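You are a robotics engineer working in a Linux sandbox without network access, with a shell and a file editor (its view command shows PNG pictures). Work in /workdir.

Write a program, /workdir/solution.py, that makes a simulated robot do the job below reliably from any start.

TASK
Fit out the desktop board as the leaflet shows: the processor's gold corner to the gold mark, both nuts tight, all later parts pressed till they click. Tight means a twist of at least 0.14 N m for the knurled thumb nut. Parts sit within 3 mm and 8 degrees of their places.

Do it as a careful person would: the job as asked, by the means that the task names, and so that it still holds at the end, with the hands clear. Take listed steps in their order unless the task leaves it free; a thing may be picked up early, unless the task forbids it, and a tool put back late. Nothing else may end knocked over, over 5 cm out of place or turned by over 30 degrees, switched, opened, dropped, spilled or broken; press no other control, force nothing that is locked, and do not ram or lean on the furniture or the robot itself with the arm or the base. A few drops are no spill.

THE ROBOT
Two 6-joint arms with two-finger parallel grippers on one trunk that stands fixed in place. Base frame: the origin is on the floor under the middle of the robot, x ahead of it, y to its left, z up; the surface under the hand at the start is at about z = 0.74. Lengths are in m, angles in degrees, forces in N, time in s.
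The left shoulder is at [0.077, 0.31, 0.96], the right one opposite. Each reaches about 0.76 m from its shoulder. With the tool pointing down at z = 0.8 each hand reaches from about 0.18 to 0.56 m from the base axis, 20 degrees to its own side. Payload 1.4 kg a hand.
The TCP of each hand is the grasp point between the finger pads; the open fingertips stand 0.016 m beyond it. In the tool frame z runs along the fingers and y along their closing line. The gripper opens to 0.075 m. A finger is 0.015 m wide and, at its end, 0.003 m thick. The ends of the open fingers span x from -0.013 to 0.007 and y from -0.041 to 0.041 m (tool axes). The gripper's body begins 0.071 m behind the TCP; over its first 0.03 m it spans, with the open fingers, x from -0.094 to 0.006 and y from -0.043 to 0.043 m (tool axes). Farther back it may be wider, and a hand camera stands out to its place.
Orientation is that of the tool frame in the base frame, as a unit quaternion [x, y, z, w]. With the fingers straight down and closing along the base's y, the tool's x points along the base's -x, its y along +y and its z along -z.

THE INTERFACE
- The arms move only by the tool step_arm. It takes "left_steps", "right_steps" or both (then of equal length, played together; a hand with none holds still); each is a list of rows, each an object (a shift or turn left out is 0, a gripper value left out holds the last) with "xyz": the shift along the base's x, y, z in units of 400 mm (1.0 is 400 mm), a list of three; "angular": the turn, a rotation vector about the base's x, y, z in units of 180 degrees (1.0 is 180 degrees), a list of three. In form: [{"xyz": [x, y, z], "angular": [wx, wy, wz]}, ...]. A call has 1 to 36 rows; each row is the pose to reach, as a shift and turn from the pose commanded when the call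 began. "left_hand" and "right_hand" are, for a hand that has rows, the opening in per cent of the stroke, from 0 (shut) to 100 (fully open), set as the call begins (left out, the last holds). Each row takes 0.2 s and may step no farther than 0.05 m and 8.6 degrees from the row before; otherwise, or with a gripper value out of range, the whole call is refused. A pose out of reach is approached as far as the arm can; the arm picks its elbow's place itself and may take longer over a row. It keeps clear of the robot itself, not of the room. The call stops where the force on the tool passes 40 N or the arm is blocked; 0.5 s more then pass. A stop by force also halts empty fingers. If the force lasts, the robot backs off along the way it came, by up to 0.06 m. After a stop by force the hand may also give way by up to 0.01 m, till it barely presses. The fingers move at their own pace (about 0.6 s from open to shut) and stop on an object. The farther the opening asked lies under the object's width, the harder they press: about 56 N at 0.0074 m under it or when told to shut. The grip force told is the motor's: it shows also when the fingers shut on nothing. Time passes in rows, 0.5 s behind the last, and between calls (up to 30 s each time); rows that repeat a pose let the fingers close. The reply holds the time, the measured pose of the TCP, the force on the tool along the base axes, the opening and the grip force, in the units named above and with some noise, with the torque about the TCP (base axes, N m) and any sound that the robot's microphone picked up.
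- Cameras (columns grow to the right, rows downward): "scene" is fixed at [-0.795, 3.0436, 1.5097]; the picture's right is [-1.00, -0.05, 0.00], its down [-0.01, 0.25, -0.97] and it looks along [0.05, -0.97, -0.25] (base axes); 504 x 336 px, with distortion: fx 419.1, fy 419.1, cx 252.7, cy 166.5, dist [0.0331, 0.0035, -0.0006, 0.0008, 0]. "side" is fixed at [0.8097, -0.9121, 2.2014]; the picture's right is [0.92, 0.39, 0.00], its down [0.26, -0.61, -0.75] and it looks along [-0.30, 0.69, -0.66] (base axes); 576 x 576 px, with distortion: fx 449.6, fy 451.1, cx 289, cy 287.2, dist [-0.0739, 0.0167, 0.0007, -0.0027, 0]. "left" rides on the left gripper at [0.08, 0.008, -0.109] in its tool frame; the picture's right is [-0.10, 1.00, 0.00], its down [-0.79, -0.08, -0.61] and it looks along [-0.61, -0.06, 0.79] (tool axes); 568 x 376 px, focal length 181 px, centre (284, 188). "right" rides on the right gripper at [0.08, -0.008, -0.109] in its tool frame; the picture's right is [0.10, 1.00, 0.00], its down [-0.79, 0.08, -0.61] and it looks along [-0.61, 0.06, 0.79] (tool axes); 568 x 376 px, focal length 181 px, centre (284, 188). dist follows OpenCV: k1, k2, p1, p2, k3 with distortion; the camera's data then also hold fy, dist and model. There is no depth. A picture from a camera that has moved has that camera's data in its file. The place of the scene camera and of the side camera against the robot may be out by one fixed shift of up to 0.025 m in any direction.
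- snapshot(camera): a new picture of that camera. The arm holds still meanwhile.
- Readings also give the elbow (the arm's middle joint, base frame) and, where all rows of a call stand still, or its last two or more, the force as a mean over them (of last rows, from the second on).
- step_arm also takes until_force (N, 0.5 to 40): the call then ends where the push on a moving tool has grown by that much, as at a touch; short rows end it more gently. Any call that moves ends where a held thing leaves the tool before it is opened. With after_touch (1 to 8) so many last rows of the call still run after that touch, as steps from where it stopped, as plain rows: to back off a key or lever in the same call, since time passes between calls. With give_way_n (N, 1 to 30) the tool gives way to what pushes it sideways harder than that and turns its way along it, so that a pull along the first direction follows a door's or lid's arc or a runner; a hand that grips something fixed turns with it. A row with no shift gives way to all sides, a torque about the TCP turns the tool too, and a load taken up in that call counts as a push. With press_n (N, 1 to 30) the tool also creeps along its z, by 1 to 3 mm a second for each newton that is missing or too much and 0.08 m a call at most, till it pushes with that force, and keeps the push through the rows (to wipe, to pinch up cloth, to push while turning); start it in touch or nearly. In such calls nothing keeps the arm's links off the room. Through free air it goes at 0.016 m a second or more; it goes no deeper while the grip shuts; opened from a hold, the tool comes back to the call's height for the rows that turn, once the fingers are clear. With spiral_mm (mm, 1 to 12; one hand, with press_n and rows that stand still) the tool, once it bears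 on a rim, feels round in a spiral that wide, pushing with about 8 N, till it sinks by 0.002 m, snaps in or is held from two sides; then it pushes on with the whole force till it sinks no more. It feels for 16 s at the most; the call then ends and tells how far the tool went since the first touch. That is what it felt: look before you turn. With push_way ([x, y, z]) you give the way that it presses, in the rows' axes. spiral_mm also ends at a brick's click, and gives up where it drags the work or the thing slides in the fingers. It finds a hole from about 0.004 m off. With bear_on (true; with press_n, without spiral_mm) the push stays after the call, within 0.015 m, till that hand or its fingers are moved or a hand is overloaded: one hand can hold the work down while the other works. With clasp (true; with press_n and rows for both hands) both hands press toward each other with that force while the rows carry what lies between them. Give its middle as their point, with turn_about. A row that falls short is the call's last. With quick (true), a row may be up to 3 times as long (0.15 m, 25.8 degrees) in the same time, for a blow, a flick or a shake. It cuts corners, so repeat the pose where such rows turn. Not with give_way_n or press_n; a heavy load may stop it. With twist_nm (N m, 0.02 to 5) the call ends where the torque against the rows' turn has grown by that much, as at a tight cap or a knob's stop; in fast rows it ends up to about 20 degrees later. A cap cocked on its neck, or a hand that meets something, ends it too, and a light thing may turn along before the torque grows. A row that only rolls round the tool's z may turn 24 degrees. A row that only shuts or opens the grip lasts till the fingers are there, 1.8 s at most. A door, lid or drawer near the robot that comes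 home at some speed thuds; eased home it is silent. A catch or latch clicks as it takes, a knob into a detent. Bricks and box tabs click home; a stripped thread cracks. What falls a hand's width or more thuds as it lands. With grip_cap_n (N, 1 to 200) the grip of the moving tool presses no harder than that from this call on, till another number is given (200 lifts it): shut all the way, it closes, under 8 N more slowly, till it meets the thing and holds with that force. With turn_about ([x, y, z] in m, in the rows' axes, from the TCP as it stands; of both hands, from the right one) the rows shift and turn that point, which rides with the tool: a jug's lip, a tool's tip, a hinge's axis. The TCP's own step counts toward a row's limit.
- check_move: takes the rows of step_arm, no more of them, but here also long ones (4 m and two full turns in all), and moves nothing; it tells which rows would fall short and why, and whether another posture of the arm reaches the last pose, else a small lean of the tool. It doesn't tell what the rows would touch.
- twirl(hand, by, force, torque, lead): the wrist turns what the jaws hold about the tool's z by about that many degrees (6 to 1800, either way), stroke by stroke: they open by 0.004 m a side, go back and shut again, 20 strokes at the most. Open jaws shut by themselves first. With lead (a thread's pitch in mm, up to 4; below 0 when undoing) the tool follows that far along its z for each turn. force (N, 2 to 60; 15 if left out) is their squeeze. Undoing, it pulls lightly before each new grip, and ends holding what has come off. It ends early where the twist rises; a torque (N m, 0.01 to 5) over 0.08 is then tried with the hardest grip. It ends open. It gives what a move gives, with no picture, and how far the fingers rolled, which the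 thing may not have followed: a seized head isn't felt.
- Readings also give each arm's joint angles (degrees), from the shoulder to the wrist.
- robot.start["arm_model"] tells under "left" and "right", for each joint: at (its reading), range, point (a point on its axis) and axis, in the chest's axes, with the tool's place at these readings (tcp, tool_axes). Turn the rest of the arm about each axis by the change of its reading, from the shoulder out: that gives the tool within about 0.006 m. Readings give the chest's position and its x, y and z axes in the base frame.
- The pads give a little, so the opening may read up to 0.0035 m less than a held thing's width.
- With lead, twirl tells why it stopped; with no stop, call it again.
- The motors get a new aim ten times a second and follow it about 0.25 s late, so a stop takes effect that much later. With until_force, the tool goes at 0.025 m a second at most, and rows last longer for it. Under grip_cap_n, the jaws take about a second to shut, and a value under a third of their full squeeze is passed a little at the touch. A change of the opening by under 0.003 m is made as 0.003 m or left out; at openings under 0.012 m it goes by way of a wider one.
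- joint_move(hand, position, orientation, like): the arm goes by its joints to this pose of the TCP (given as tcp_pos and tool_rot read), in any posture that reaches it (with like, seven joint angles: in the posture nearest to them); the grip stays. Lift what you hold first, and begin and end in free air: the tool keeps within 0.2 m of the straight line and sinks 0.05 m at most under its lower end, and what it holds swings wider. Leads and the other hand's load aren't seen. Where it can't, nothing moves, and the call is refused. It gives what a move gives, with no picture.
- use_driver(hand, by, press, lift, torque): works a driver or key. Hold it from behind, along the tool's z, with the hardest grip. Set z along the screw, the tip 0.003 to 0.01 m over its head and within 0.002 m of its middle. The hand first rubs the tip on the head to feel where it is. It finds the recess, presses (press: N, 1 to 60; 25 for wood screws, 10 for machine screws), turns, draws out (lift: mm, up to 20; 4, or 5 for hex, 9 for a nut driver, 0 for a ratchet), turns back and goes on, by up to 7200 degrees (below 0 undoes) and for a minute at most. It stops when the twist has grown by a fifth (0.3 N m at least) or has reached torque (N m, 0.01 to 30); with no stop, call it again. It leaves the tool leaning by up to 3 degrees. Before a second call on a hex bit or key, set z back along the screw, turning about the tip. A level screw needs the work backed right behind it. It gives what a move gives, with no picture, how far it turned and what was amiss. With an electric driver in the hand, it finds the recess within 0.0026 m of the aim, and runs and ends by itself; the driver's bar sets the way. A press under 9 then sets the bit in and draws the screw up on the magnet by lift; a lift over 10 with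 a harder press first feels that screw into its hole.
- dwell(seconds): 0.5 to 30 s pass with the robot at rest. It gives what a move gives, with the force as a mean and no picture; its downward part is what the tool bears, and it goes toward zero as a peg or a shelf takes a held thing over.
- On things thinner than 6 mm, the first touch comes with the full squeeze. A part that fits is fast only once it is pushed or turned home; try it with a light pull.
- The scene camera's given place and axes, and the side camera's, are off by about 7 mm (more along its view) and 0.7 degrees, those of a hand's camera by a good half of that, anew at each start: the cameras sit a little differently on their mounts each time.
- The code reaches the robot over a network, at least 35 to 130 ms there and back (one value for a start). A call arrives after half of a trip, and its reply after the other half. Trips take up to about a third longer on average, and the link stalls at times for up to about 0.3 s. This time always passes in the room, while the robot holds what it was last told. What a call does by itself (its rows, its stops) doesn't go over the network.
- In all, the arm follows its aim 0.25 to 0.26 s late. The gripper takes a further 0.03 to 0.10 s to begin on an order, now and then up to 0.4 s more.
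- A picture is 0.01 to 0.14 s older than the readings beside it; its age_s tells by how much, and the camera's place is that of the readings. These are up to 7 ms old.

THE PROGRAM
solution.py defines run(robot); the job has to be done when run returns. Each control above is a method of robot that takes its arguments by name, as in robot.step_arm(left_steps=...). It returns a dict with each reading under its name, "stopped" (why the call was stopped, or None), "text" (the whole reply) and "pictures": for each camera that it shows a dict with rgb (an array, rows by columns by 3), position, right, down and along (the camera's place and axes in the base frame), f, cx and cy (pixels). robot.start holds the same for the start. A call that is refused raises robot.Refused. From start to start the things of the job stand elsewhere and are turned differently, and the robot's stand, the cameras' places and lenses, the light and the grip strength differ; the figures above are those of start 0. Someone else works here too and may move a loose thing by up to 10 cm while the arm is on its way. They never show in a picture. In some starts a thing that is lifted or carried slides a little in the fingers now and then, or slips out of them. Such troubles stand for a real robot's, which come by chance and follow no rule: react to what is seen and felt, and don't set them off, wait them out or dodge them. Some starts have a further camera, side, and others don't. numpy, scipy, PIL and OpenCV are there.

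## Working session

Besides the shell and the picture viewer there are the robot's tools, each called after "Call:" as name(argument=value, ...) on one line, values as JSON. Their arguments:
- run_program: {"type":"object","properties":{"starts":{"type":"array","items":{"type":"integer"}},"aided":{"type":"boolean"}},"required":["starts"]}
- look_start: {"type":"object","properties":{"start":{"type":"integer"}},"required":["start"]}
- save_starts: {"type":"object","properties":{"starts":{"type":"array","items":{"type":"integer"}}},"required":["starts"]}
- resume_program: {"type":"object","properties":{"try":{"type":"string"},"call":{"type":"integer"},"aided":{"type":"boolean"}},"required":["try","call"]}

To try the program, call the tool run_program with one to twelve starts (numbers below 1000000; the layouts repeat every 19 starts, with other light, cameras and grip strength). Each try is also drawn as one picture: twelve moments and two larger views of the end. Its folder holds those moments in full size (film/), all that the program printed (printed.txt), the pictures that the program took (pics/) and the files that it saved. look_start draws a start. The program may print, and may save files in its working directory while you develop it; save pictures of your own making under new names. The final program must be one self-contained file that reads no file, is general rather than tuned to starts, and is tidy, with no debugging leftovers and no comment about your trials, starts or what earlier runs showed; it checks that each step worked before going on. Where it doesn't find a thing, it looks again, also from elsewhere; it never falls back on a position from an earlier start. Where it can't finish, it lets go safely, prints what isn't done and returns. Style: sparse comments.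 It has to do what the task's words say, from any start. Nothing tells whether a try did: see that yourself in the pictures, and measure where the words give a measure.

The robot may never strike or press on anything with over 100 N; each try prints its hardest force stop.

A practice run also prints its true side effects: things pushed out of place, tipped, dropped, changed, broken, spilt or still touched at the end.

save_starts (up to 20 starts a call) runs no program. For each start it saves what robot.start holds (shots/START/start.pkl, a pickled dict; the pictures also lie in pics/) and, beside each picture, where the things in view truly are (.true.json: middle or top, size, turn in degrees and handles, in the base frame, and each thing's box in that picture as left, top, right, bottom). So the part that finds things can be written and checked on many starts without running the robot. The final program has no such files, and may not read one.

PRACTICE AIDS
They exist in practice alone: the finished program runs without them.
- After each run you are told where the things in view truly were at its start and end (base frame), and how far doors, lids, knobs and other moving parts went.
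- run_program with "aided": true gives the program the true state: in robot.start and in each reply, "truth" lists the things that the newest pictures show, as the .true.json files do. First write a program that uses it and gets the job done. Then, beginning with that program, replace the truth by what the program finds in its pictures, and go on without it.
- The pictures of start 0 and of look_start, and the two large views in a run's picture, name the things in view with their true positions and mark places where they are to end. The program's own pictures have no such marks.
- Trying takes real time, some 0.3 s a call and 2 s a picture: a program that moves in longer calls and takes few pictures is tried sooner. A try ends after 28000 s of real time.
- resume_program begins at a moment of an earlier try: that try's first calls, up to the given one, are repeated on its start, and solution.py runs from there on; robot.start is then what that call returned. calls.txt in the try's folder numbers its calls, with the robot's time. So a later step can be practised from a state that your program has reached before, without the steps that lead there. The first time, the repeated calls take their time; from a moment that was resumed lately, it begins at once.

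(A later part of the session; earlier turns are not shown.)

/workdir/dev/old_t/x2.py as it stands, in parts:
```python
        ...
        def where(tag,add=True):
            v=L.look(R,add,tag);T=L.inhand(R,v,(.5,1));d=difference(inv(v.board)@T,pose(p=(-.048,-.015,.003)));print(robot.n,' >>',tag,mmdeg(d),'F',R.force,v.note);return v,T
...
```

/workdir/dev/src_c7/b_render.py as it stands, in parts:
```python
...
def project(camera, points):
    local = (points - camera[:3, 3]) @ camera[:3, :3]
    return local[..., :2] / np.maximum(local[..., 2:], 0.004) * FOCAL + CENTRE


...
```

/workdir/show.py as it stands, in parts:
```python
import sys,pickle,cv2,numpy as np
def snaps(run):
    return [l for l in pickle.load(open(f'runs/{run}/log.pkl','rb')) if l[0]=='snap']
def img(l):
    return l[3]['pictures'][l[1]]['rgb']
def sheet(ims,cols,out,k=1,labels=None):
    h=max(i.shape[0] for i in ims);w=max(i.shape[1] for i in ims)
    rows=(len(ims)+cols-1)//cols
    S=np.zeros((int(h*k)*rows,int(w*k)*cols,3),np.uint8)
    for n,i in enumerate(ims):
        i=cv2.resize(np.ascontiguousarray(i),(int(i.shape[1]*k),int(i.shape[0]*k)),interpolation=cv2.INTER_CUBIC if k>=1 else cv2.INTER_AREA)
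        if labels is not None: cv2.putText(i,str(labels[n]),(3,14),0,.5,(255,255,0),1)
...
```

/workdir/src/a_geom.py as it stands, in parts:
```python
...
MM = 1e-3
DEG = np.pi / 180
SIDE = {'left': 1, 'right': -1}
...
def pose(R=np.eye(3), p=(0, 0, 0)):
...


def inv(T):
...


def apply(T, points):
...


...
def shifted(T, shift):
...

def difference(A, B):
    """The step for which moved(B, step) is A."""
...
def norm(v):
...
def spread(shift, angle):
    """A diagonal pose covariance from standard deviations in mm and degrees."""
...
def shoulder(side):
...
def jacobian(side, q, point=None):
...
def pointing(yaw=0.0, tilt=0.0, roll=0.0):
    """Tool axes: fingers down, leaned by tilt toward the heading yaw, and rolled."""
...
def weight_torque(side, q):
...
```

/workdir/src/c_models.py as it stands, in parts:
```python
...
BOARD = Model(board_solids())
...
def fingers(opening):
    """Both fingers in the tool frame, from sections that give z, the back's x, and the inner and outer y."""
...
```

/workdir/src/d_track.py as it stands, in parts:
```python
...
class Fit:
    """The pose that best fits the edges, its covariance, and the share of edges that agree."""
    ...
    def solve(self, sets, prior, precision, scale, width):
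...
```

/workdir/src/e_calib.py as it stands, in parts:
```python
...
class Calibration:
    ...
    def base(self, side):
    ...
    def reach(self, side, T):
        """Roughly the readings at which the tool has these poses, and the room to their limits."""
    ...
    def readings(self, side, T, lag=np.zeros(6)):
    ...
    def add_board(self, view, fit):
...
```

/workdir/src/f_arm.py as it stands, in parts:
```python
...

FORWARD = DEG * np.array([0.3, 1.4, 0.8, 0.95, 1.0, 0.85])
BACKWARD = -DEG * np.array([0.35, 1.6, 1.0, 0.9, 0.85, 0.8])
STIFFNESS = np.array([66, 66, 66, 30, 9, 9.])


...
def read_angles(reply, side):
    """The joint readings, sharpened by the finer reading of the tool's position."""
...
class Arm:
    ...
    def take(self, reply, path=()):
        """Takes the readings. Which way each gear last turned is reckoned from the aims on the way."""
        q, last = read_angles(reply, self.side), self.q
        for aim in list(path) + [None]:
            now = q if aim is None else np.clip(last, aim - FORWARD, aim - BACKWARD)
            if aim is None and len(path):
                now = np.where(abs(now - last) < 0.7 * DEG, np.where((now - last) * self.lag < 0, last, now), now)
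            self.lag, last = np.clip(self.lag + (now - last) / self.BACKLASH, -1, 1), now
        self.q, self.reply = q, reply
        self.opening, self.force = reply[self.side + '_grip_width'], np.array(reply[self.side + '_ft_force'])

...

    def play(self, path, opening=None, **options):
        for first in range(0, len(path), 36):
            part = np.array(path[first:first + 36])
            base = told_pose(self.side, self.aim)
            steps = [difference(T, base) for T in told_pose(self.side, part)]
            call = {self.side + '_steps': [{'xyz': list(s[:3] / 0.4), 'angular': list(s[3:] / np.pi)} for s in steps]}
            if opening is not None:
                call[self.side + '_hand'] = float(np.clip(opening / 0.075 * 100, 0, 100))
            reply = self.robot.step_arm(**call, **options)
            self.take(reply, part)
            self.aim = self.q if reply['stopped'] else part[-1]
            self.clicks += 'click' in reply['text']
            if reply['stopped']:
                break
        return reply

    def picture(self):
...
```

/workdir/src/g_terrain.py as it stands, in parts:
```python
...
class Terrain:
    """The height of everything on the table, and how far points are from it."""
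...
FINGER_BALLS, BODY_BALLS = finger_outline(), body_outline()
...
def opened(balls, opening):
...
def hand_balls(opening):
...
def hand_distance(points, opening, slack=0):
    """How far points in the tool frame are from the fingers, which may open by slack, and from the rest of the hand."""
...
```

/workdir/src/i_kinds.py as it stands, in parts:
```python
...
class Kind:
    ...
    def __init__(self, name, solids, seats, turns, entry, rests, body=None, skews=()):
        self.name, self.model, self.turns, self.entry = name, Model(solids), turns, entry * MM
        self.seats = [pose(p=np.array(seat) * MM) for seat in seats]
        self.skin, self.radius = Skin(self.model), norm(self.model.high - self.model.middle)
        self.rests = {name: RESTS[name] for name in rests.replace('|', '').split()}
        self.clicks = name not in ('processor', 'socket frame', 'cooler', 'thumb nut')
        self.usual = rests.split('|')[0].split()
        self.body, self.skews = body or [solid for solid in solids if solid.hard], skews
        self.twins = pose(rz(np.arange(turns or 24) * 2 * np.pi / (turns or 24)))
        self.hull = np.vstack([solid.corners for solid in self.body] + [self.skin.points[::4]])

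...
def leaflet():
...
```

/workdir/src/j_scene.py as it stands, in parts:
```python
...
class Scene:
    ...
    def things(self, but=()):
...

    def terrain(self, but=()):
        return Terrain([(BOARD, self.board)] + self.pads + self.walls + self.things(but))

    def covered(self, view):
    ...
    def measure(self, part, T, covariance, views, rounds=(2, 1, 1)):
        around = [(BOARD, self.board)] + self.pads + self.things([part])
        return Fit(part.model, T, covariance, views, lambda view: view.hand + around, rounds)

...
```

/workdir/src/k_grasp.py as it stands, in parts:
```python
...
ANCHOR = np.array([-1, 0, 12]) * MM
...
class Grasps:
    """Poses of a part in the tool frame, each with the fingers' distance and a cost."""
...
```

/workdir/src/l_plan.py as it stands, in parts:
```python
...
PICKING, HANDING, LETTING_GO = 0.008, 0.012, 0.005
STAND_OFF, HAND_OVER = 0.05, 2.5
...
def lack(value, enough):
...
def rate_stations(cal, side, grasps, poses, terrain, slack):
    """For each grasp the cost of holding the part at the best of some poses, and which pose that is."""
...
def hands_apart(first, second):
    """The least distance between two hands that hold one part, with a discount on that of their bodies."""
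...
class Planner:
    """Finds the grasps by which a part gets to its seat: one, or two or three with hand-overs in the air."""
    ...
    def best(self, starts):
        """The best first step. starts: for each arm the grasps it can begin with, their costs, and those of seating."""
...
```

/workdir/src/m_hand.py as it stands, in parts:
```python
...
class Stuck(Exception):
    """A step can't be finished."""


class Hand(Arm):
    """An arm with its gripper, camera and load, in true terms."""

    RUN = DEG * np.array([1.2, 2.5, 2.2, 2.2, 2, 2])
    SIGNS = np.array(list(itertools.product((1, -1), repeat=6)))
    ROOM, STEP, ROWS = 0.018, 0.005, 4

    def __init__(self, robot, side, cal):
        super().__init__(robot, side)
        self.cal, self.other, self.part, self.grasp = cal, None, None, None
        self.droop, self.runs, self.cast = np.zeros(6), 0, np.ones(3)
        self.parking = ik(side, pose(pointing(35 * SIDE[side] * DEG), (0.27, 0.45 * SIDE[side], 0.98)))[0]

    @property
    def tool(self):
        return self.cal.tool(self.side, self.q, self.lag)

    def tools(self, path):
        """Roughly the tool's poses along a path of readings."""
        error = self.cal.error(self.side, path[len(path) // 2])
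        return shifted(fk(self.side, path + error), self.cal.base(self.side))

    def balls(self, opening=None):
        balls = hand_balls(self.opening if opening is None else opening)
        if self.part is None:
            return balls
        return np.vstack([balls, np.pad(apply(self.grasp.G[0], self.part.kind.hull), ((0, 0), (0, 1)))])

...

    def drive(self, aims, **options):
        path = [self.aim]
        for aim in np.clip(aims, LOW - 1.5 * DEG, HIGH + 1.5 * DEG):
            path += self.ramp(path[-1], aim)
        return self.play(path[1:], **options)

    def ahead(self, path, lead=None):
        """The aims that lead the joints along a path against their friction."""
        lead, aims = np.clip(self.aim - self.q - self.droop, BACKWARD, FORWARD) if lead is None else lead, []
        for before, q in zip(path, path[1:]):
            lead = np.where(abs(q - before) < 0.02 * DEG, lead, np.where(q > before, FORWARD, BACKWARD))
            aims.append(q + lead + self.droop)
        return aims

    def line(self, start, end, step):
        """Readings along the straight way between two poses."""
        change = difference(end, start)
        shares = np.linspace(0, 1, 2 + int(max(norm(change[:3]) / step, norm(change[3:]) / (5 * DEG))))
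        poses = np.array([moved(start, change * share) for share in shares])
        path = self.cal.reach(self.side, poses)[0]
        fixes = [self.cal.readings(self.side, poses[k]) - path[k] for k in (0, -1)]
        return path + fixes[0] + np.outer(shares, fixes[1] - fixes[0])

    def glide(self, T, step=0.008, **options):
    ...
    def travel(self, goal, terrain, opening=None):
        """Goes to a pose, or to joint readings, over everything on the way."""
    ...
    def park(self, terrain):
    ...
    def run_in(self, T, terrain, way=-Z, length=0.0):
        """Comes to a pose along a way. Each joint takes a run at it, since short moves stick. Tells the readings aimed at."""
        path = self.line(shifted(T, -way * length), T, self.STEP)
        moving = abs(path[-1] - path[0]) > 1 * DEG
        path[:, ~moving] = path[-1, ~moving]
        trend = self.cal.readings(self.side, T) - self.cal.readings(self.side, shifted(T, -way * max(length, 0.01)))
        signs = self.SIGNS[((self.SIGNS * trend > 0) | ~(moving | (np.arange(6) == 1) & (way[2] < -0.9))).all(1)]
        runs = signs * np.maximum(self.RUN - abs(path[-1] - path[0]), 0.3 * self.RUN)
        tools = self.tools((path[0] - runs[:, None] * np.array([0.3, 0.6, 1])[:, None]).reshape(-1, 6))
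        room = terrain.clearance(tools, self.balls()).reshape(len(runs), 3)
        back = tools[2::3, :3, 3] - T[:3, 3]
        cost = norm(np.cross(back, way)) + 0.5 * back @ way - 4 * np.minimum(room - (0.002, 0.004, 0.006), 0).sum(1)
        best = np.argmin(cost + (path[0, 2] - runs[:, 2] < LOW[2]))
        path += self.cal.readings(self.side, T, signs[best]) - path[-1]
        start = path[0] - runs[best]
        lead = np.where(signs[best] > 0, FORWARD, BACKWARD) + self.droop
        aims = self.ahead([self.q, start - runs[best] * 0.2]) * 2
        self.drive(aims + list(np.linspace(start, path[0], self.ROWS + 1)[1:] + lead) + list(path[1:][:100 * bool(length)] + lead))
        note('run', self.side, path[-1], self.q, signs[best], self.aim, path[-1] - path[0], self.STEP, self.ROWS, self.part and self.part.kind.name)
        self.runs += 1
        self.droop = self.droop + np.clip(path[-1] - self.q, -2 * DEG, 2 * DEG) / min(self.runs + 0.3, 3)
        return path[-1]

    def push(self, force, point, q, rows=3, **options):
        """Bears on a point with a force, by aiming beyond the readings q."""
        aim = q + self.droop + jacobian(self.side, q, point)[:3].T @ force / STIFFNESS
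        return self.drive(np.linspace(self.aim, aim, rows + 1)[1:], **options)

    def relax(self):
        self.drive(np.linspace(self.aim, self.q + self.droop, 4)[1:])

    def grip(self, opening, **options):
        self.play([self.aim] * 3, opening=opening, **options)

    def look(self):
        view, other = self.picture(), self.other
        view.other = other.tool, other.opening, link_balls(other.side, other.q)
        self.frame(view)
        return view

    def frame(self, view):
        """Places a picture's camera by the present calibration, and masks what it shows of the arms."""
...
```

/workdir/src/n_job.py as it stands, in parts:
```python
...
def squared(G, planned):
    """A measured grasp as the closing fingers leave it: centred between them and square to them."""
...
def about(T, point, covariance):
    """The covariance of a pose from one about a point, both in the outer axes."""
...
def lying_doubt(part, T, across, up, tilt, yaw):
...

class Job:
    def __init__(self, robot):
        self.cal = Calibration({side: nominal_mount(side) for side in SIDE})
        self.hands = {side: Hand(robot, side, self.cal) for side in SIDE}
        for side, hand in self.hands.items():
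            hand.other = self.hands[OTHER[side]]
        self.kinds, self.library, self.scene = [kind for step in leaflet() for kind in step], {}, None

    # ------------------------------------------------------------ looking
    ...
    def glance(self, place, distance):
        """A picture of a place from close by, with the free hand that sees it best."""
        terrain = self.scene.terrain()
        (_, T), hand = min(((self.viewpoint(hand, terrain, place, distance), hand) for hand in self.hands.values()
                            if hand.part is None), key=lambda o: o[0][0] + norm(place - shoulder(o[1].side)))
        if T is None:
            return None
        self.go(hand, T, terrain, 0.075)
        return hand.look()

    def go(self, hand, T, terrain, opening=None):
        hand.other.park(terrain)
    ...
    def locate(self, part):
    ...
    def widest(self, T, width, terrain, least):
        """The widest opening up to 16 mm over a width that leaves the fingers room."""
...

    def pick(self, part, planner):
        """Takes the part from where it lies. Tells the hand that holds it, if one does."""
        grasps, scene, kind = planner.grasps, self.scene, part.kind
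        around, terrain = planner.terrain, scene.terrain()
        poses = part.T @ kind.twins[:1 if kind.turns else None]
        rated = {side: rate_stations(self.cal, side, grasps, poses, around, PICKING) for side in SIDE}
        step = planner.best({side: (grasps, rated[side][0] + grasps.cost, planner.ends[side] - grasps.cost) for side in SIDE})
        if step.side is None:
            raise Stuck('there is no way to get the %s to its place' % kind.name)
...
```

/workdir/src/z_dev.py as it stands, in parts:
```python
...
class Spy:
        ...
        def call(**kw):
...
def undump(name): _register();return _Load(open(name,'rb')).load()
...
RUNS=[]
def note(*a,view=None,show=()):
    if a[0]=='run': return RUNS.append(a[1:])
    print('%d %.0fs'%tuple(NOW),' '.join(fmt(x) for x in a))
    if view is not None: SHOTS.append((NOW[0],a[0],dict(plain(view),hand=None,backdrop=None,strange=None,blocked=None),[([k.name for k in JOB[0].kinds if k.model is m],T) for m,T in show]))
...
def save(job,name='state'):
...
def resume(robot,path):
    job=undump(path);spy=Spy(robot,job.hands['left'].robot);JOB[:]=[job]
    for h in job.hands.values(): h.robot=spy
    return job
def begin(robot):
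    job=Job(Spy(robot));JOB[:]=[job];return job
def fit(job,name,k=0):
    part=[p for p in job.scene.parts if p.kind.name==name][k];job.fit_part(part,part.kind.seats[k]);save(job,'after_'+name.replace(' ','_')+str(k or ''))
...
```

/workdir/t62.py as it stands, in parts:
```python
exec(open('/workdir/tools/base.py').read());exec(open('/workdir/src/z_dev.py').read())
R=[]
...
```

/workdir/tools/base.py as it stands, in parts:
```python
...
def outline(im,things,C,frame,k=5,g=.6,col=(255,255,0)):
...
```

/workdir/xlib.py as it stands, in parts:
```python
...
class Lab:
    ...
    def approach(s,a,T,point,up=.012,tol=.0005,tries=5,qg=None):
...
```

```bash
cd /workdir; cp -r src dev/src_c9a; python3 - <<'E'
s=open('src/f_arm.py').read()
s=s.replace("""FORWARD = DEG * np.array([0.3, 1.4, 0.8, 0.95, 1.0, 0.85])
BACKWARD = -DEG * np.array([0.35, 1.6, 1.0, 0.9, 0.85, 0.8])
STIFFNESS = np.array([66, 66, 66, 30, 9, 9.])
""","""FRICTION = DEG * np.array([[0.38, 0.485, 0.28, 0.75, 0.64, 0.66], [0, 0.091, 0.131, 0.29, 0, 0]])
SAG = -DEG * np.array([0, 0.016, 0.041, 0.15, 1, 0])
STIFFNESS = np.array([66, 66, 66, 30, 9, 9.])


def friction(side, q):
    \"\"\"The middle and the half width of the band of aims that leave the joints at rest.\"\"\"
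    load = weight_torque(side, q)
    return SAG * load, FRICTION[0] + FRICTION[1] * abs(load)
""")
s=s.replace("""        q, last = read_angles(reply, self.side), self.q
""","""        q, last = read_angles(reply, self.side), self.q
        sag, band = friction(self.side, q)
""")
s=s.replace("np.clip(last, aim - FORWARD, aim - BACKWARD)","np.clip(last, aim - sag - band, aim - sag + band)")
open('src/f_arm.py','w').write(s)
s=open('src/m_hand.py').read()
a=s.index("    def ahead(");b=s.index("    def line(")
s=s[:a]+'''    def ahead(self, path):
        """The aims that lead the joints along a path against their friction."""
        sag, band = friction(self.side, path[0])
        pull, aims = np.clip((self.aim - self.q - self.droop - sag) / band, -1, 1), []
        for before, q in zip(path, path[1:]):
            pull = np.where(abs(q - before) < 0.02 * DEG, pull, np.sign(q - before))
            aims.append(self.aim_for(q, pull))
        return aims

    def aim_for(self, q, pull=0):
        sag, band = friction(self.side, q)
        return q + self.droop + sag + pull * band

'''+s[b:]
a=s.index("        start = path[0] - runs[best]");b=s.index("    def grip(")
s=s[:a]+'''        start = path[0] - runs[best]
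        path = [*np.linspace(start, path[0], 5)[1:], *path[1:][:100 * bool(length)]]
        self.drive(self.ahead([self.q, start - runs[best] * 0.2]) * 2 + [self.aim_for(q, signs[best]) for q in path])
        note('run', self.side, path[-1], self.q, signs[best], self.aim, self.part and self.part.kind.name)
        self.runs += 1
        self.droop = self.droop + np.clip(path[-1] - self.q, -1.5 * DEG, 1.5 * DEG) / min(self.runs + 1, 4)

    def bearing(self, force, point, q):
        """The aim with which the arm, at the readings q, bears on a point with a force."""
        return self.aim_for(q) + jacobian(self.side, q, point)[:3].T @ force / STIFFNESS

    def push(self, force, point, q, rows=3):
        return self.drive(np.linspace(self.aim, self.bearing(force, point, q), rows + 1)[1:])

    def relax(self):
        self.drive(np.linspace(self.aim, self.aim_for(self.q), 4)[1:])

    def sink(self, height, point):
        """Lowers a point with the shoulder alone, which leaves the other joints as they are."""
        shoulder_only = np.eye(6)[1]
        goal = self.q - shoulder_only * height / jacobian(self.side, self.q, point)[2, 1]
        self.drive([self.aim_for(q, shoulder_only) for q in np.linspace(self.q, goal, 4)[1:]])
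        return goal

'''+s[b:]
s=s.replace("ROOM, STEP, ROWS = 0.018, 0.005, 4","ROOM = 0.018").replace("T, self.STEP)","T, 0.004)")
s=s.replace('''    """A step can't be finished."""
''','''    """A step can't be finished."""


class Slipped(Exception):
    """A part has left the fingers."""
''')
s=s.replace('''    def drive(self, aims, **options):''','''    def play(self, path, opening=None, **options):
        reply = super().play(path, opening, **options)
        if self.part is not None and opening is None and (self.opening < 0.0004 or 'left the' in (reply['stopped'] or '')):
            raise Slipped(self)
        return reply

    def drive(self, aims, **options):''')
s=s.replace('''    def balls(self, opening=None):''','''    @property
    def load(self):
        """The pose of the held part."""
        return self.tool @ self.grasp.G[0]

    def balls(self, opening=None):''')
open('src/m_hand.py','w').write(s)

s=open('src/n_job.py').read()
a=s.index("    def pick(");
s=s[:a]+'''    def approach(self, hand, part, grasp, room, way, depth, doubt, around):
        """Brings the open fingers round a part from depth away. Tells whether the part was there."""
        for tries in range(7):
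            view = self.look(hand)
            fit = Fit(part.model, part.T, doubt(part.T), [view], view.hand + around, (1, 1) if tries else (2, 1, 1))
            note('again', fit.share, fit.count, difference(fit.T, part.T), view=view, show=[(part.model, fit.T)])
            if fit.share < 0.3:
                return False
            part.T = fit.T
            T = part.T @ inv(grasp.G[0])
            hand.run_in(T, room, way, depth)
            miss = apply(inv(T) @ hand.tool, ANCHOR) - ANCHOR
            note('arrive', miss)
            if norm(miss * (1, 0.4, 1)) < 0.0012 + 0.0002 * tries or tries == 6:
                return True
            hand.glide(shifted(T, -way * (depth + 0.008)), 0.012)

    def close(self, hand, part, grasp):
        hand.grip(0)
        note('shut', hand.opening, grasp.width, hand.reply[hand.side + '_finger_force'])
        if not -0.005 < hand.opening - grasp.width[0] < 0.003 or hand.opening < 0.0004:
            return False
        hand.part, part.state = part, 'held'
        hand.grasp = Grasps(squared(inv(hand.tool) @ part.T, grasp.G[0])[None], grasp.width, grasp.cost)
        hand.prior = hand.grasp.G[0].copy()
        return True

    def pick(self, part, planner):
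        """Takes the part from where it lies. Tells the hand that holds it, if one does."""
        grasps, scene, kind = planner.grasps, self.scene, part.kind
        around, terrain = planner.terrain, scene.terrain()
        poses = part.T @ kind.twins[:1 if kind.turns else None]
        rated = {side: rate_stations(self.cal, side, grasps, poses, around, PICKING) for side in SIDE}
        step = planner.best({side: (grasps, rated[side][0] + grasps.cost, planner.ends[side] - grasps.cost) for side in SIDE})
        if step.side is None:
            raise Stuck('there is no way to get the %s to its place' % kind.name)
        hand, width = self.hands[step.side], step.grasp.width[0]
        part.T = poses[rate_stations(self.cal, step.side, step.grasp, poses, around, PICKING)[1][0]]
        T = part.T @ inv(step.grasp.G[0])
        opening = self.widest(T, width, around, PICKING)
        depth = np.arange(0.008, 0.07, 0.004)
        depth = depth[np.argmax(terrain.clearance(shifted(T, np.outer(depth, Z)), hand_balls(opening + 0.004)) - 0.007 > -depth / 15)]
        depth = max(depth, apply(part.T, kind.hull)[:, 2].max() - apply(T, FINGER_BALLS[:, :3])[:, 2].min() + 0.003)
        note('pick', kind.name, step.side, step.cost, T, width, opening, depth, step.taker is not None)
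        self.go(hand, shifted(T, (depth + 0.012) * Z), terrain, opening)
        if not self.approach(hand, part, step.grasp, terrain, -Z, depth, lambda T: lying_doubt(part, T, 2, 0.8, 0.7, 1.5), scene.around([part])):
            return None
        held = self.close(hand, part, step.grasp)
        if not held:
            hand.grip(opening)
        hand.glide(shifted(hand.tool, (depth + 0.012) * Z))
        return hand if held else None

    def in_hand(self, hand, view, around):
        """Measures how the hand holds its part."""
        axes, fits = np.kron(np.eye(2), view.tool[:3, :3]), []
        for size, rounds in ((1, (1, 1)), (4, (3, 2, 1, 1))):
            T = view.tool @ hand.prior
            doubt = axes @ spread(np.array([1.2 * size, 0.4, size]), np.array([0.5, 2 * size, 0.5])) @ axes.T
            fits.append(Fit(hand.part.model, T, about(T, apply(view.tool, ANCHOR), doubt), [view], view.hand + around, rounds))
            if fits[0].share > 0.65:
                break
        fit = max(fits, key=lambda f: f.share + 0.1 * (f is fits[0]))
        note('in hand', [(f.share, f.count) for f in fits], difference(inv(view.tool) @ fit.T, hand.prior), view=view,
             show=[(hand.part.model, fit.T)])
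        hand.grasp.G[0] = inv(view.tool) @ fit.T
        if fit is not fits[0]:
            hand.prior = hand.grasp.G[0].copy()
        return fit

    def hand_over(self, giver, step, terrain):
        """Passes the part to the other hand. Tells the hand that then holds it."""
        taker, part, scene = giver.other, giver.part, self.scene
        self.go(giver, step.meeting, terrain)
        self.in_hand(giver, giver.look(), scene.around())
        part.T, width = giver.load, step.taker.width[0]
        T = part.T @ inv(step.taker.G[0])
        opening, room = min(width + HANDING, 0.075), Beside(terrain, giver)
        depth = room.way_out(T, opening)
        note('hand over', giver.side, giver.tool, T, width, depth, hands_apart(giver.grasp, step.taker))
        taker.travel(T @ pose(p=-max(STAND_OFF, depth + 0.015) * Z), terrain, opening)
        doubt = lambda T: about(T, apply(T, part.model.middle), spread(1.8, 1.2))
        taken = self.approach(taker, part, step.taker, room, T[:3, 2], depth, doubt, scene.around()) and self.close(taker, part, step.taker)
        keeper, leaver = (taker, giver) if taken else (giver, taker)
        leaver.part = None
        leaver.grip(min((giver.grasp.width[0] if taken else width) + HANDING, 0.075))
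        depth = Beside(terrain, keeper).way_out(leaver.tool, leaver.opening)
        leaver.glide(leaver.tool @ pose(p=-max(STAND_OFF, depth + 0.015) * Z))
        leaver.park(terrain)
        return keeper

    # ------------------------------------------------------------ seating

    def board_in(self, hand, view):
        """The board's pose as this picture shows it."""
        scene = self.scene
        held = [] if hand.part is None else [(hand.part.model, view.tool @ hand.grasp.G[0])]
        fit = Fit(BOARD, scene.board, 4 * view.doubt + spread(0.5, 0.1), [view], view.hand + held + scene.things(), (2, 1, 1))
        note('board', fit.share, fit.count, difference(fit.T, scene.board))
        return fit

    def look(self, hand):
        """A picture taken in free air, which also serves the calibration."""
        view = hand.look()
        fit = self.board_in(hand, view)
        if fit.share > 0.6 and fit.count > 150:
            self.cal.add_board(view, fit)
            self.cal.solve(1)
            hand.frame(view)
        return view

    def sight_seat(self, hand, free=False):
        """Measures the held part and the board in one picture. Tells the board's pose."""
        view, scene = self.look(hand) if free else hand.look(), self.scene
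        fit = self.board_in(hand, view)
        board = fit.T if fit.share > 0.5 else scene.board
        seated = [(p.model, board @ inv(scene.board) @ p.T) for p in scene.parts if p.state == 'seated']
        self.in_hand(hand, view, [(BOARD, board)] + seated)
        return board

    def line_up(self, hand, entry, terrain, board):
        """Brings the part just over its entry, so that the shoulder alone will lower it in. Tells the board's pose."""
        def miss():
            point = apply(board, entry[:3, 3])
            swing, gap = jacobian(hand.side, hand.q, point)[:3, 1], hand.load[:3, 3] - point
            note('line up', (gap - swing * gap[2] / swing[2])[:2], gap[2])
            return norm(gap - swing * gap[2] / swing[2]) + max(-gap[2], 0) + max(gap[2] - 0.008, 0)

        for tries in range(10):
            q = self.cal.readings(hand.side, board @ entry @ inv(hand.grasp.G[0]))
            q[1] += 0.004 / jacobian(hand.side, q, apply(board, entry[:3, 3]))[2, 1]
            hand.run_in(self.cal.tool(hand.side, q), terrain)
            if miss() < 0.0011 + 0.0001 * tries:
                board = self.sight_seat(hand)
                if miss() < 0.0007 + 0.0001 * tries:
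                    break
        return board

    def seat(self, hand, seat, terrain):
        part, kind = hand.part, hand.part.kind
        entry = shifted(seat, kind.entry * Z)
        self.go(hand, shifted(self.scene.board @ entry, 0.02 * Z) @ inv(hand.grasp.G[0]), terrain)
        board = self.sight_seat(hand, True)
        for offset in SEARCH:
            board = self.line_up(hand, shifted(entry, offset), terrain, board)
            point, clicks = apply(board, seat[:3, 3]), hand.clicks
            height = lambda: hand.load[2, 3] - point[2]
            lowered = hand.sink(height() - kind.entry + 0.001, point)
            note('lowered', height())
            home = self.cal.readings(hand.side, board @ shifted(seat, offset + kind.stop * Z) @ inv(hand.grasp.G[0]))
            for force in (5, 10, 15, 20, 26, 32)[:6 if kind.clicks else 2]:
                hand.push(-force * Z, point, lowered if force < 8 else home)
                note('push', force, height(), hand.force, hand.clicks - clicks)
                if hand.clicks > clicks:
                    break
            hand.relax()
            note('relaxed', height(), hand.force)
            board = self.sight_seat(hand)
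            miss = difference(hand.load, board @ seat)
            note('seen', miss)
            if hand.clicks > clicks or not kind.clicks and miss[2] < (kind.entry + kind.stop) / 2 + 0.001:
                return self.release(hand, self.scene.board @ shifted(seat, kind.stop * Z), terrain, 'seated')
            hand.glide(shifted(hand.tool, (kind.entry + 0.012 - height()) * Z))
        raise Stuck('the %s does not go into its place' % kind.name)

    def release(self, hand, T, terrain, state):
        part, hand.part, hand.droop = hand.part, None, np.zeros(6)
        hand.grip(self.widest(hand.tool, hand.grasp.width[0], terrain, LETTING_GO))
        part.T, part.state = T, state
        depth = apply(T, part.kind.hull)[:, 2].max() - apply(hand.tool, FINGER_BALLS[:, :3])[:, 2].min()
        hand.glide(shifted(hand.tool, (depth + 0.02) * Z))

    def fit_part(self, part, seat):
        kind, scene = part.kind, self.scene
        seats = seat @ kind.twins
        hand = None
        for _ in range(3):
            self.locate(part)
            planner = Planner(self.cal, self.grasps(kind), scene.board @ seats, scene.terrain([part]))
            hand = self.pick(part, planner)
            if hand:
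                break
        else:
            raise Stuck('the %s could not be picked up' % kind.name)
        for _ in range(5):
            self.in_hand(hand, hand.look(), scene.around())
            for short in (0, 0.002):
                cost, twin = rate_stations(self.cal, hand.side, hand.grasp, shifted(planner.seats, short * Z), planner.terrain, LETTING_GO)
                if np.isfinite(cost[0]):
                    break
            step = planner.best({hand.side: (hand.grasp, np.zeros(1), cost + 1500 * short)})
            note('next', cost, short, step.cost, step.taker is not None)
            if step.side is None:
                raise Stuck('there is no way to get the %s to its place' % kind.name)
            if step.taker is None:
                break
            hand = self.hand_over(hand, step, planner.terrain)
        self.seat(hand, seats[twin[0]], planner.terrain)
        if kind.stop:
            self.tighten(part, scene.board @ seat)

    # ------------------------------------------------------------ turning a nut

    def strokes(self, part, home):
        """The hand that can turn a nut the farthest at one go, and its poses in the nut's frame from first to last."""
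        terrain, found = self.scene.terrain([part]), []
        for hand, depth, tilt in itertools.product(self.hands.values(), (0.012, 0.009, 0.006), np.arange(-20, 51, 5) * DEG):
            radial = np.arctan2(*(home[:3, 3] - shoulder(hand.side))[1::-1])
            R = pointing(radial + np.arange(150, -151, -5) * DEG, tilt)
            T = pose(R, home[:3, 3] + (part.model.high[2] - depth) * Z - R @ ANCHOR)
            room = np.minimum(*[self.cal.reach(hand.side, shifted(T, rise * Z))[1] for rise in (0, 0.03)])
            free = terrain.clearance(T, hand_balls(NUT_OPENING))
            ease = np.minimum(room / (20 * DEG), free / 0.008)
            for count in (8, 14, 20, 26):
                least = np.lib.stride_tricks.sliding_window_view(ease, count).min(1)
                if least.max() > 0.2:
                    worth = np.log(count) - 2 * lack(least.max(), 1) + 60 * depth - 0.4 * abs(tilt)
                    found.append((worth, hand, inv(home) @ T[least.argmax():][:count]))
        if not found:
            raise Stuck('the nut is out of reach')
        return max(found, key=lambda f: f[0])[1:]

    def tighten(self, part, home):
        hand, stroke = self.strokes(part, home)
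        terrain, height, stops = self.scene.terrain(), part.kind.stop, 0
        note('strokes', hand.side, len(stroke), home @ stroke[0])
        self.go(hand, shifted(home @ stroke[0], (height + 0.03) * Z), terrain, NUT_OPENING)
        fit = self.board_in(hand, self.look(hand))
        place = fit.T @ inv(self.scene.board) @ home if fit.share > 0.5 else home
        place[:3, :3] = home[:3, :3]
        hand.run_in(shifted(place @ stroke[0], height * Z), terrain, -Z, 0.02)
        for _ in range(int(4000 / 5 / len(stroke))):
            path = [self.cal.readings(hand.side, T) for T in shifted(place @ stroke, height * Z)]
            gap = hand.tool[:3, 3] - self.cal.tool(hand.side, path[0])[:3, 3]
            hand.grip(0)
            start, nut = hand.tool, place[:3, 3]
            aims = [aim + hand.bearing(-3 * Z, nut, q) - hand.aim_for(q) for aim, q in zip(hand.ahead(path), path[1:])]
            reply = hand.drive(aims, twist_nm=0.2 + 0.08 * min(stops, 1))
            turned = -difference(hand.tool, start)[5]
            note('stroke', gap, hand.opening, turned / DEG, reply[hand.side + '_ft_torque'][2], height)
            stops = stops + 1 if 'torque' in (reply['stopped'] or '') else 0
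            height = max(height - PITCH * turned / (2 * np.pi), 0)
            if stops == 2:
                break
            back = path[:max(int(turned / (5 * DEG)), 1)][::-1]
            hand.drive([hand.aim_for(hand.q)] * 3 + hand.ahead([hand.q] + back), opening=NUT_OPENING)
        hand.grip(NUT_OPENING)
        hand.glide(shifted(hand.tool, 0.035 * Z))
        part.T = home
        if stops < 2:
            raise Stuck('a nut does not get tight')


NUT_OPENING, PITCH = 0.032, 0.0008
SEARCH = MM * np.array([(0, 0, 0), (0, 0, 0), (1.5, 0, 0), (-1.5, 0, 0), (0, 1.5, 0), (0, -1.5, 0), (3, 0, 0), (-3, 0, 0)])
'''
s=s.replace("        return hand.look()\n\n    def go(","        return self.look(hand)\n\n    def go(")
s=s.replace("class Job:",'''class Beside:
    """The room beside a hand that holds a part in the air."""

    def __init__(self, terrain, hand):
        self.terrain, self.hand, self.from_tool, self.from_part = terrain, hand, inv(hand.tool), inv(hand.load)

    def clearance(self, poses, balls):
        points, model = apply(poses, balls[:, :3]), self.hand.part.model
        beyond = abs(apply(self.from_part, points) - model.middle) - (model.high - model.low) / 2
        gaps = np.min([*hand_distance(apply(self.from_tool, points), self.hand.opening), norm(np.maximum(beyond, 0))], 0)
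        return np.minimum((gaps - balls[:, 3]).min(1), self.terrain.clearance(poses, balls))

    def way_out(self, T, opening):
        """How far open fingers have to draw back to be clear."""
        depths = np.arange(0.008, 0.06, 0.002)
        swept = np.vstack([opened(FINGER_BALLS, opening * share) for share in (0, 0.5, 1)])
        clear = self.clearance(T @ pose(p=-np.outer(depths, Z)), swept) > 0.005
        return depths[clear.argmax() if clear.any() else -1]


class Job:''')
open('src/n_job.py','w').write(s)
s=open('src/j_scene.py').read()
s=s.replace("""    def terrain(self, but=()):
        return Terrain([(BOARD, self.board)] + self.pads + self.walls + self.things(but))
""","""    def around(self, but=()):
        return [(BOARD, self.board)] + self.pads + self.things(but)

    def terrain(self, but=()):
        return Terrain(self.around(but) + self.walls)
""").replace("        around = [(BOARD, self.board)] + self.pads + self.things([part])\n","        around = self.around([part])\n")
open('src/j_scene.py','w').write(s)
s=open('src/i_kinds.py').read()
s=s.replace("        self.usual =","        self.stop = 0.005 if name == 'thumb nut' else 0\n        self.usual =")
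open('src/i_kinds.py','w').write(s)
s=open('src/z_dev.py').read()
s=s.replace("    if a[0]=='run': return RUNS.append(a[1:])\n","    if a[0]=='run': return RUNS.append(a[1:])\n")
s=s.replace("    for h in job.hands.values(): h.robot=spy\n","""    for h in job.hands.values(): h.robot=spy
    for k,new in zip(job.kinds,[k for st in leaflet() for k in st]):
        new=[n for st in KINDS for n in st if n.name==k.name][0];k.__dict__.update(new.__dict__)
    for p in job.scene.parts: p.model=p.kind.model
""").replace("    job=undump(path);spy","    KINDS=leaflet();job=undump(path);spy").replace("for k,new in zip(job.kinds,[k for st in leaflet() for k in st]):","for k in job.kinds:")
open('src/z_dev.py','w').write(s)
E
cat > x7.py <<'E'
def run(robot):
    job=resume(robot,'/workdir/runs/020_start8/after_cooler.pkl')
    try:
        fit(job,'thumb nut',0);fit(job,'thumb nut',1);fit(job,'fan')
    finally: save(job)
E
./mk.sh x7.py; grep -n "FORWARD\|BACKWARD" src/*; grep -n "FOCAL *=\|FOCAL,.*=" src/*; python3 -c "
import json,glob
print(set((round(json.load(open(f))['f'],2)) for f in glob.glob('shots/*/pics/*_right.json')+glob.glob('shots/*/pics/*_left.json')))"
```

```text
src/b_render.py:4:WIDTH, HEIGHT, FOCAL = 568, 376, 181.0
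{181.0}
```

Call:
resume_program(try="020_start8", call=141)

```text
start 8: the program crashed; ended at 1201 s after 389 calls; force stops 0; side effects: desktop cooler is still touched; desktop fan is still touched; picture: runs/027_start8/film.png
truly, at the start (base frame, m): desktop processor middle [0.324, -0.253, 0.756], turned -84.0 degrees; socket frame middle [0.344, -0.379, 0.757], turned -84.0 degrees; finned cooler middle [0.536, -0.275, 0.757], turned -92.0 degrees; knurled thumb nut middle [0.686, -0.194, 0.752], turned 50.0 degrees; knurled thumb nut middle [0.69, -0.238, 0.752], turned -10.0 degrees; cooler fan middle [0.623, -0.277, 0.747], turned 28.0 degrees; red memory stick middle [0.388, 0.341, 0.763], turned -90.0 degrees; red memory stick middle [0.388, 0.295, 0.763], turned -90.0 degrees; stick drive middle [0.405, -0.261, 0.755], turned -84.0 degrees; drive heat sink middle [0.42, -0.37, 0.758], turned -84.0 degrees; long heat sink middle [0.566, -0.425, 0.747], turned 40.0 degrees; long heat sink middle [0.326, 0.063, 0.747], turned -1.0 degrees; square heat sink middle [0.556, 0.361, 0.752], turned 0.0 degrees; twin fan video card middle [0.601, 0.261, 0.781], turned -90.0 degrees; fast network card middle [0.401, 0.151, 0.748], turned 60.0 degrees; wireless module middle [0.421, 0.391, 0.744], turned -159.0 degrees
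truly, at the end (base frame, m): desktop processor middle [0.464, -0.04, 0.76], turned -90.0 degrees; socket frame middle [0.464, -0.04, 0.758], turned -90.0 degrees; finned cooler middle [0.464, -0.039, 0.781], turned 90.0 degrees; knurled thumb nut middle [0.464, 0.018, 0.783], turned -87.0 degrees; knurled thumb nut middle [0.464, -0.098, 0.785], turned -84.0 degrees; cooler fan middle [0.464, -0.039, 0.803], turned 90.0 degrees; red memory stick middle [0.388, 0.341, 0.763], turned -90.0 degrees; red memory stick middle [0.388, 0.295, 0.763], turned -90.0 degrees; stick drive middle [0.405, -0.261, 0.755], turned -84.0 degrees; drive heat sink middle [0.42, -0.37, 0.758], turned -84.0 degrees; long heat sink middle [0.566, -0.425, 0.747], turned 40.0 degrees; long heat sink middle [0.326, 0.063, 0.747], turned -1.0 degrees; square heat sink middle [0.556, 0.361, 0.752], turned 0.0 degrees; clock cell middle [0.542, 0.179, 0.755], turned -90.0 degrees; twin fan video card middle [0.601, 0.261, 0.781], turned -90.0 degrees; fast network card middle [0.401, 0.151, 0.748], turned 60.0 degrees
 [ 0.9 -0.2]mm -10.3mm
   !! 518 stops so far: 2
518 1182s line up [0.7 0. ]mm -9.9mm
   !! 519 stops so far: 2
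519 1184s line up [ 0.6 -0. ]mm -9.6mm
   !! 520 stops so far: 2
520 1186s line up [ 0.6 -0.1]mm -9.4mm
   !! 521 stops so far: 2
521 1187s lowered -4.7mm
   !! 522 stops so far: 2
522 1189s push 5 -6.7mm [ 4.5  1.6 19.2] 0
   !! 523 stops so far: 2
523 1190s push 10 -10.3mm [ 0.3  1.4 25.6] 0
   !! 524 stops so far: 3 | stopped in row 3 (right hand): the arm was blocked (hand on something outside); the commanded pose is now the measured one
524 1192s push 15 -2.4mm [-0.9  0.   5.1] 0
   !! 525 stops so far: 4 | stopped in row 6 (right hand): the arm was blocked (hand on something outside); the commanded pose is now the measured one
525 1194s push 20 -4.9mm [-0.2  0.8  5.5] 0
   !! 526 stops so far: 5 | stopped in row 6 (right hand): the arm was blocked (hand on something outside); the commanded pose is now the measured one
526 1196s push 26 -2.1mm [-1.5 -2.6  6.7] 0
   !! 527 stops so far: 6 | stopped in row 8 (right hand): the arm was blocked (hand on something outside); the commanded pose is now the measured one
527 1198s push 32 -5.3mm [-1.2 -0.6  7.1] 0
   !! 528 stops so far: 6
528 1199s relaxed -4.5mm [-2.9 -0.5 15.9]
529 1199s board 0.33 145 [-1.7 -0.7 -2.   0.1 -0.1 -0.3]
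529 1199s in hand ((0.79 187)) [-0.1 -0.2 -0.2  0.3  2.6 -0. ]
529 1199s seen [-3.1 -0.9 -4.2 -2.  -0.4 -0.1]
   !! 530 stops so far: 6
saved state [530, 1201.0] cpu 28
Traceback (most recent call last):
  File "solution.py", line 2331, in run
    fit(job,'thumb nut',0);fit(job,'thumb nut',1);fit(job,'fan')
                                                  ~~~^^^^^^^^^^^
  File "solution.py", line 2325, in fit
    part=[p for p in job.scene.parts if p.kind.name==name][k];job.fit_part(part,part.kind.seats[k]);save(job,'after_'+name.replace(' ','_')+str(k or ''))
                                                              ~~~~~~~~~~~~^^^^^^^^^^^^^^^^^^^^^^^^^
  File "solution.py", line 2205, in fit_part
    self.seat(hand, seats[twin[0]], planner.terrain)
    ~~~~~~~~~^^^^^^^^^^^^^^^^^^^^^^^^^^^^^^^^^^^^^^^
  File "solution.py", line 2171, in seat
    raise Stuck('the %s does not go into its place' % kind.name)
sol.Stuck: the fan does not go into its place
```

```bash
cd /workdir; f=runs/027_start8/printed.txt; grep -n "saved\|pick \|strokes" $f | cut -c1-170; grep -E "stroke |torque" $f | cut -c1-110 | sed -n '1,3p;17,26p'; echo; awk '/examine fan/{p=1} p' $f | grep -v "!! [0-9]* stops so far: [0-9]*$" | head -52 | cut -c1-150
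```

```text
3:144 234s pick thumb nut right 0.76 at[ 679 -195  757] z[ 0.62  0.18 -0.76] y[-0.29  0.96 -0.  ] 19.5mm 35.5mm 25.2mm False
52:180 291s strokes left 20 at[456  18 792] z[ 0.64 -0.06 -0.77] y[0.09 1.   0.  ]
84:saved after_thumb_nut [266, 656.4] cpu 10
87:269 665s pick thumb nut right 0.76 at[ 682 -240  759] z[ 0.59  0.27 -0.76] y[-0.43  0.9  -0.01] 19.5mm 35.5mm 22.8mm False
121:298 714s strokes right 20 at[ 468 -106  792] z[-0.29  0.58 -0.77] y[-0.89 -0.45  0.  ]
146:saved after_thumb_nut1 [360, 927.8] cpu 16
149:363 932s pick fan right 0.50 at[ 620 -279  760] z[ 0.39  0.2  -0.9 ] y[-0.46  0.89 -0.  ] 58.0mm 74.0mm 16.4mm False
469:saved state [530, 1201.0] cpu 28
186 310s stroke [-0.   0.3  0.6]mm 18.4mm 94 60.0mm 5.0mm
189 322s stroke [ 1.6 -1.3  0.9]mm 17.9mm 95 0.10 4.8mm
192 336s stroke [-0.4 -1.6  0.4]mm 17.7mm 94 0.10 4.6mm
234 525s stroke [ 0.9 -2.4  1.2]mm 18.0mm 95 50.0mm 1.6mm
237 538s stroke [ 1.6 -4.   1.6]mm 18.0mm 95 60.0mm 1.4mm
240 551s stroke [ 0.8 -2.8  1.3]mm 18.0mm 94 60.0mm 1.2mm
243 564s stroke [ 2.1 -3.1  2.3]mm 18.0mm 94 80.0mm 1.0mm
246 578s stroke [ 2.  -3.   1.2]mm 18.0mm 95 60.0mm 0.8mm
249 591s stroke [ 2.  -3.2  1.8]mm 18.2mm 94 0.10 0.6mm
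252 604s stroke [ 2.4 -2.4  2. ]mm 18.0mm 95 60.0mm 0.4mm
255 617s stroke [ 1.6 -3.8  1.5]mm 18.0mm 95 70.0mm 0.2mm
258 631s stroke [ 0.9 -3.6  0.9]mm 18.0mm 94 70.0mm 0
   !! 261 stopped in row 17 (left hand): the torque grew by the amount asked; the commanded pose is now the me

363 932s examine fan ((0.95 415 0.89) (0.90 304 0.67))
363 932s pick fan right 0.50 at[ 620 -279  760] z[ 0.39  0.2  -0.9 ] y[-0.46  0.89 -0.  ] 58.0mm 74.0mm 16.4mm False
365 936s board 0.87 379 [ 0.2 -1.3  1.8 -0.  -0.1 -0.1]
365 936s again 0.88 384 [-1.3 -1.1 -0.4 -0.1  0.7  0.1]
366 940s arrive [ 6.2  4.8 -2.3]mm
368 942s board 0.86 374 [-1.  -0.8  0.4 -0.2 -0.1  0.1]
368 942s again 0.87 378 [-0.2  1.  -0.5 -0.3  0.2  0.2]
369 945s arrive [ 5.2  3.6 -1.9]mm
371 947s board 0.85 371 [-0.2  0.2  0.4 -0.1 -0.   0.1]
371 947s again 0.87 378 [ 0.1 -0.2  0.2  0.1  0.   0. ]
372 950s arrive [0.6 0.  0.9]mm
373 952s shut 57.5mm [58.]mm 51
375 953s in hand ((0.83 363)) [-0.2  0.1  0.6  0.2  0.1  1. ]
375 953s next [78.1]mm 0 78.1mm False
377 956s board 0.80 346 [-1.3 -0.6  1.1 -0.   0.1 -0.1]
377 956s board 0.79 344 [-1.3 -0.6  1.  -0.   0.1 -0.1]
377 956s in hand ((0.89 298)) [ 0.3  0.2  0.3 -0.   0.2  0.9]
378 959s line up [-1.   2.1]mm 3.1mm
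379 961s line up [-1.8 -1.2]mm 5.1mm
380 963s line up [-1.1 -1.5]mm 4.8mm
381 966s line up [-1.3  1.3]mm 3.6mm
382 968s line up [-1.   0.3]mm 4.6mm
383 968s board 0.77 337 [-0.8  0.7 -0.3  0.   0.1  0.1]
383 968s in hand ((0.84 280)) [-0.1  0.1  0.5  0.2  0.1  0.8]
383 968s line up [-1.8 -0.6]mm 5.9mm
384 971s line up [-1.2 -0.3]mm 3.5mm
385 971s board 0.80 350 [-0.1  0.8  0.1 -0.  -0.   0.1]
385 971s in hand ((0.74 252)) [ 0.1  0.   0.2  0.2 -0.1  0.9]
385 971s line up [-1.7 -0.8]mm 3.4mm
386 974s line up [ 0.  -0.2]mm 4.3mm
387 974s board 0.77 333 [-1.   0.7 -0.8 -0.   0.1  0.1]
387 974s in hand ((0.81 277)) [0.1 0.  0.2 0.3 0.1 0.8]
387 974s line up [ 0.6 -0.2]mm 5.1mm
388 975s lowered 4.1mm
389 976s push 5 3.4mm [-6.2 -4.7  4.9] 0
390 978s push 10 1.2mm [ 5.3  1.9 14.6] 0
391 979s push 15 0.1mm [ 3.8  1.4 19.3] 0
392 980s push 20 -3.1mm [ 2.   1.  24.3] 0
393 982s push 26 -9.0mm [ 1.3  0.4 29.4] 0
   !! 394 stops so far: 1 | stopped in row 3 (right hand): the arm was blocked; the commanded pose is now the measured one
394 983s push 32 2.0mm [-1.  -2.2  5.2] 0
395 984s relaxed 3.4mm [6.8 2.2 4.2]
396 984s board 0.79 342 [-0.1  0.  -1.  -0.1 -0.   0. ]
396 984s in hand ((0.78 263)) [0.5 0.1 0.1 0.2 1.8 0.4]
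396 984s seen [ 1.8 -1.3  3.7 -2.  -0.4 -1.5]
398 988s line up [-1.8 -4.2]mm 0.9mm
399 990s line up [-0.7 -1.9]mm 0.8mm
400 992s line up [-0.  -2.2]mm 0.6mm
401 995s line up [-0.3 -1.8]mm 0.7mm
402 997s line up [-1.1 -1.6]mm 0.8mm
403 999s line up [ 0.3 -1.3]mm 0.9mm
404 999s board 0.81 350 [-0.2  0.9 -0.7 -0.  -0.1  0.2]
```

```bash
cd /workdir; f=runs/027_start8/printed.txt; sed -n '79,84p;122,146p' $f | cut -c1-120; grep -h "joint_move" -r runs/*/calls.txt | head -3
```

```text
258 631s stroke [ 0.9 -3.6  0.9]mm 18.0mm 94 70.0mm 0
   !! 261 stopped in row 17 (left hand): the torque grew by the amount asked; the commanded pose is now the measured one
261 645s stroke [ 1.5 -2.2  0.8]mm 18.0mm 82 -0.25 0
   !! 264 stopped in row 5 (left hand): the torque grew by the amount asked; the commanded pose is now the measured one
264 654s stroke [ 0.2  0.5 -1. ]mm 17.9mm 19.59 -0.17 0
saved after_thumb_nut [266, 656.4] cpu 10
301 717s board 0.76 330 [ 0.6 -0.9  0.1 -0.1 -0.2 -0. ]
301 717s board 0.73 318 [ 0.4 -0.6  0.2 -0.  -0.2 -0.1]
304 726s stroke [ 0.4  1.  -2. ]mm 18.5mm 93 0.10 5.0mm
307 738s stroke [ 2.4  3.2 -0.9]mm 18.9mm 94 0.09 4.8mm
310 749s stroke [ 2.9  2.4 -1.5]mm 18.9mm 94 0.15 4.6mm
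313 760s stroke [ 2.9  3.9 -1.1]mm 19.0mm 93 0.11 4.4mm
316 771s stroke [ 2.2  3.2 -1.1]mm 18.9mm 94 0.13 4.2mm
319 782s stroke [ 2.7  3.  -0.8]mm 18.7mm 94 80.0mm 4.0mm
322 793s stroke [ 2.6  2.9 -1.2]mm 18.2mm 94 70.0mm 3.7mm
325 804s stroke [ 0.   1.6 -0.9]mm 17.9mm 93 0.10 3.5mm
328 815s stroke [ 3.   3.4 -1.1]mm 17.9mm 94 0.09 3.3mm
331 826s stroke [ 3.1  3.4 -1.3]mm 17.9mm 94 0.13 3.1mm
334 838s stroke [ 2.6  3.4 -1.5]mm 18.0mm 94 70.0mm 2.9mm
337 849s stroke [ 0.8  2.2 -0.8]mm 18.4mm 93 60.0mm 2.7mm
340 861s stroke [ 3.8  2.9 -1.4]mm 18.9mm 94 0.15 2.5mm
343 874s stroke [ 0.3  2.7 -0.4]mm 18.9mm 94 0.23 2.3mm
346 887s stroke [ 3.2  3.4 -1.2]mm 18.9mm 93 0.27 2.1mm
   !! 349 stopped in row 14 (right hand): the torque grew by the amount asked; the commanded pose is now the measured on
349 900s stroke [ 2.7  3.5 -1.6]mm 18.9mm 61 -0.17 1.9mm
352 910s stroke [1.7 4.4 1.6]mm 18.4mm 93 0.36 1.7mm
   !! 355 stopped in row 3 (right hand): the torque grew by the amount asked; the commanded pose is now the measured one
355 918s stroke [2.3 4.5 0.8]mm 18.0mm 5.35 -0.09 1.5mm
   !! 358 stopped in row 12 (right hand): the torque grew by the amount asked; the commanded pose is now the measured on
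358 925s stroke [1.1 1.3 0.9]mm 17.9mm 49 -0.15 1.5mm
saved after_thumb_nut1 [360, 927.8] cpu 16
129 224.2 s joint_move
142 260.1 s joint_move
157 300.7 s joint_move
```

```bash
cd /workdir; cat > tools/shots.py <<'E'
# usage: shots.py RUN cols zoom call[r|f]...   draws noted views with their fitted models
import sys
exec(open('/workdir/tools/base.py').read());exec(open('/workdir/src/z_dev.py').read())
run=glob.glob('runs/%s*'%sys.argv[1])[0];SH,LG=undump(run+'/log.pkl');K={k.name:k for s in leaflet() for k in s}
cols,k=int(sys.argv[2]),float(sys.argv[3]);ims=[];lab=[]
for a in sys.argv[4:]:
    raw=a.endswith('r');full=a.endswith('f');n=int(a.rstrip('rf'))
    for c,name,v,show in SH:
        if c==n:
            th=[(K[m[0]].model if m else BOARD,T) for m,T in show]
            if full or not th: fr=(0,0,568,376);z=1
            else:
                px=project(v['camera'],apply(th[0][1],th[0][0].middle));h=int(210/k);u,w=int(np.clip(px[0],h,568-h)),int(np.clip(px[1],h,376-h));fr=(u-h,w-h,u+h,w+h);z=int(k)
            ims.append(outline(v['pixels'],[] if raw else th[:1],v['camera'],fr,z));lab.append('%d %s'%(c,name));break
sheet(ims,cols,'v/a.png',1,lab)
E
python3 tools/shots.py 027 3 3 377r 387r 396r; python3 - <<'E'
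import cv2
a=cv2.imread('/workdir/v/leaflet.png');print(a.shape)
E
```

```text
(1300, 1800, 3)
```

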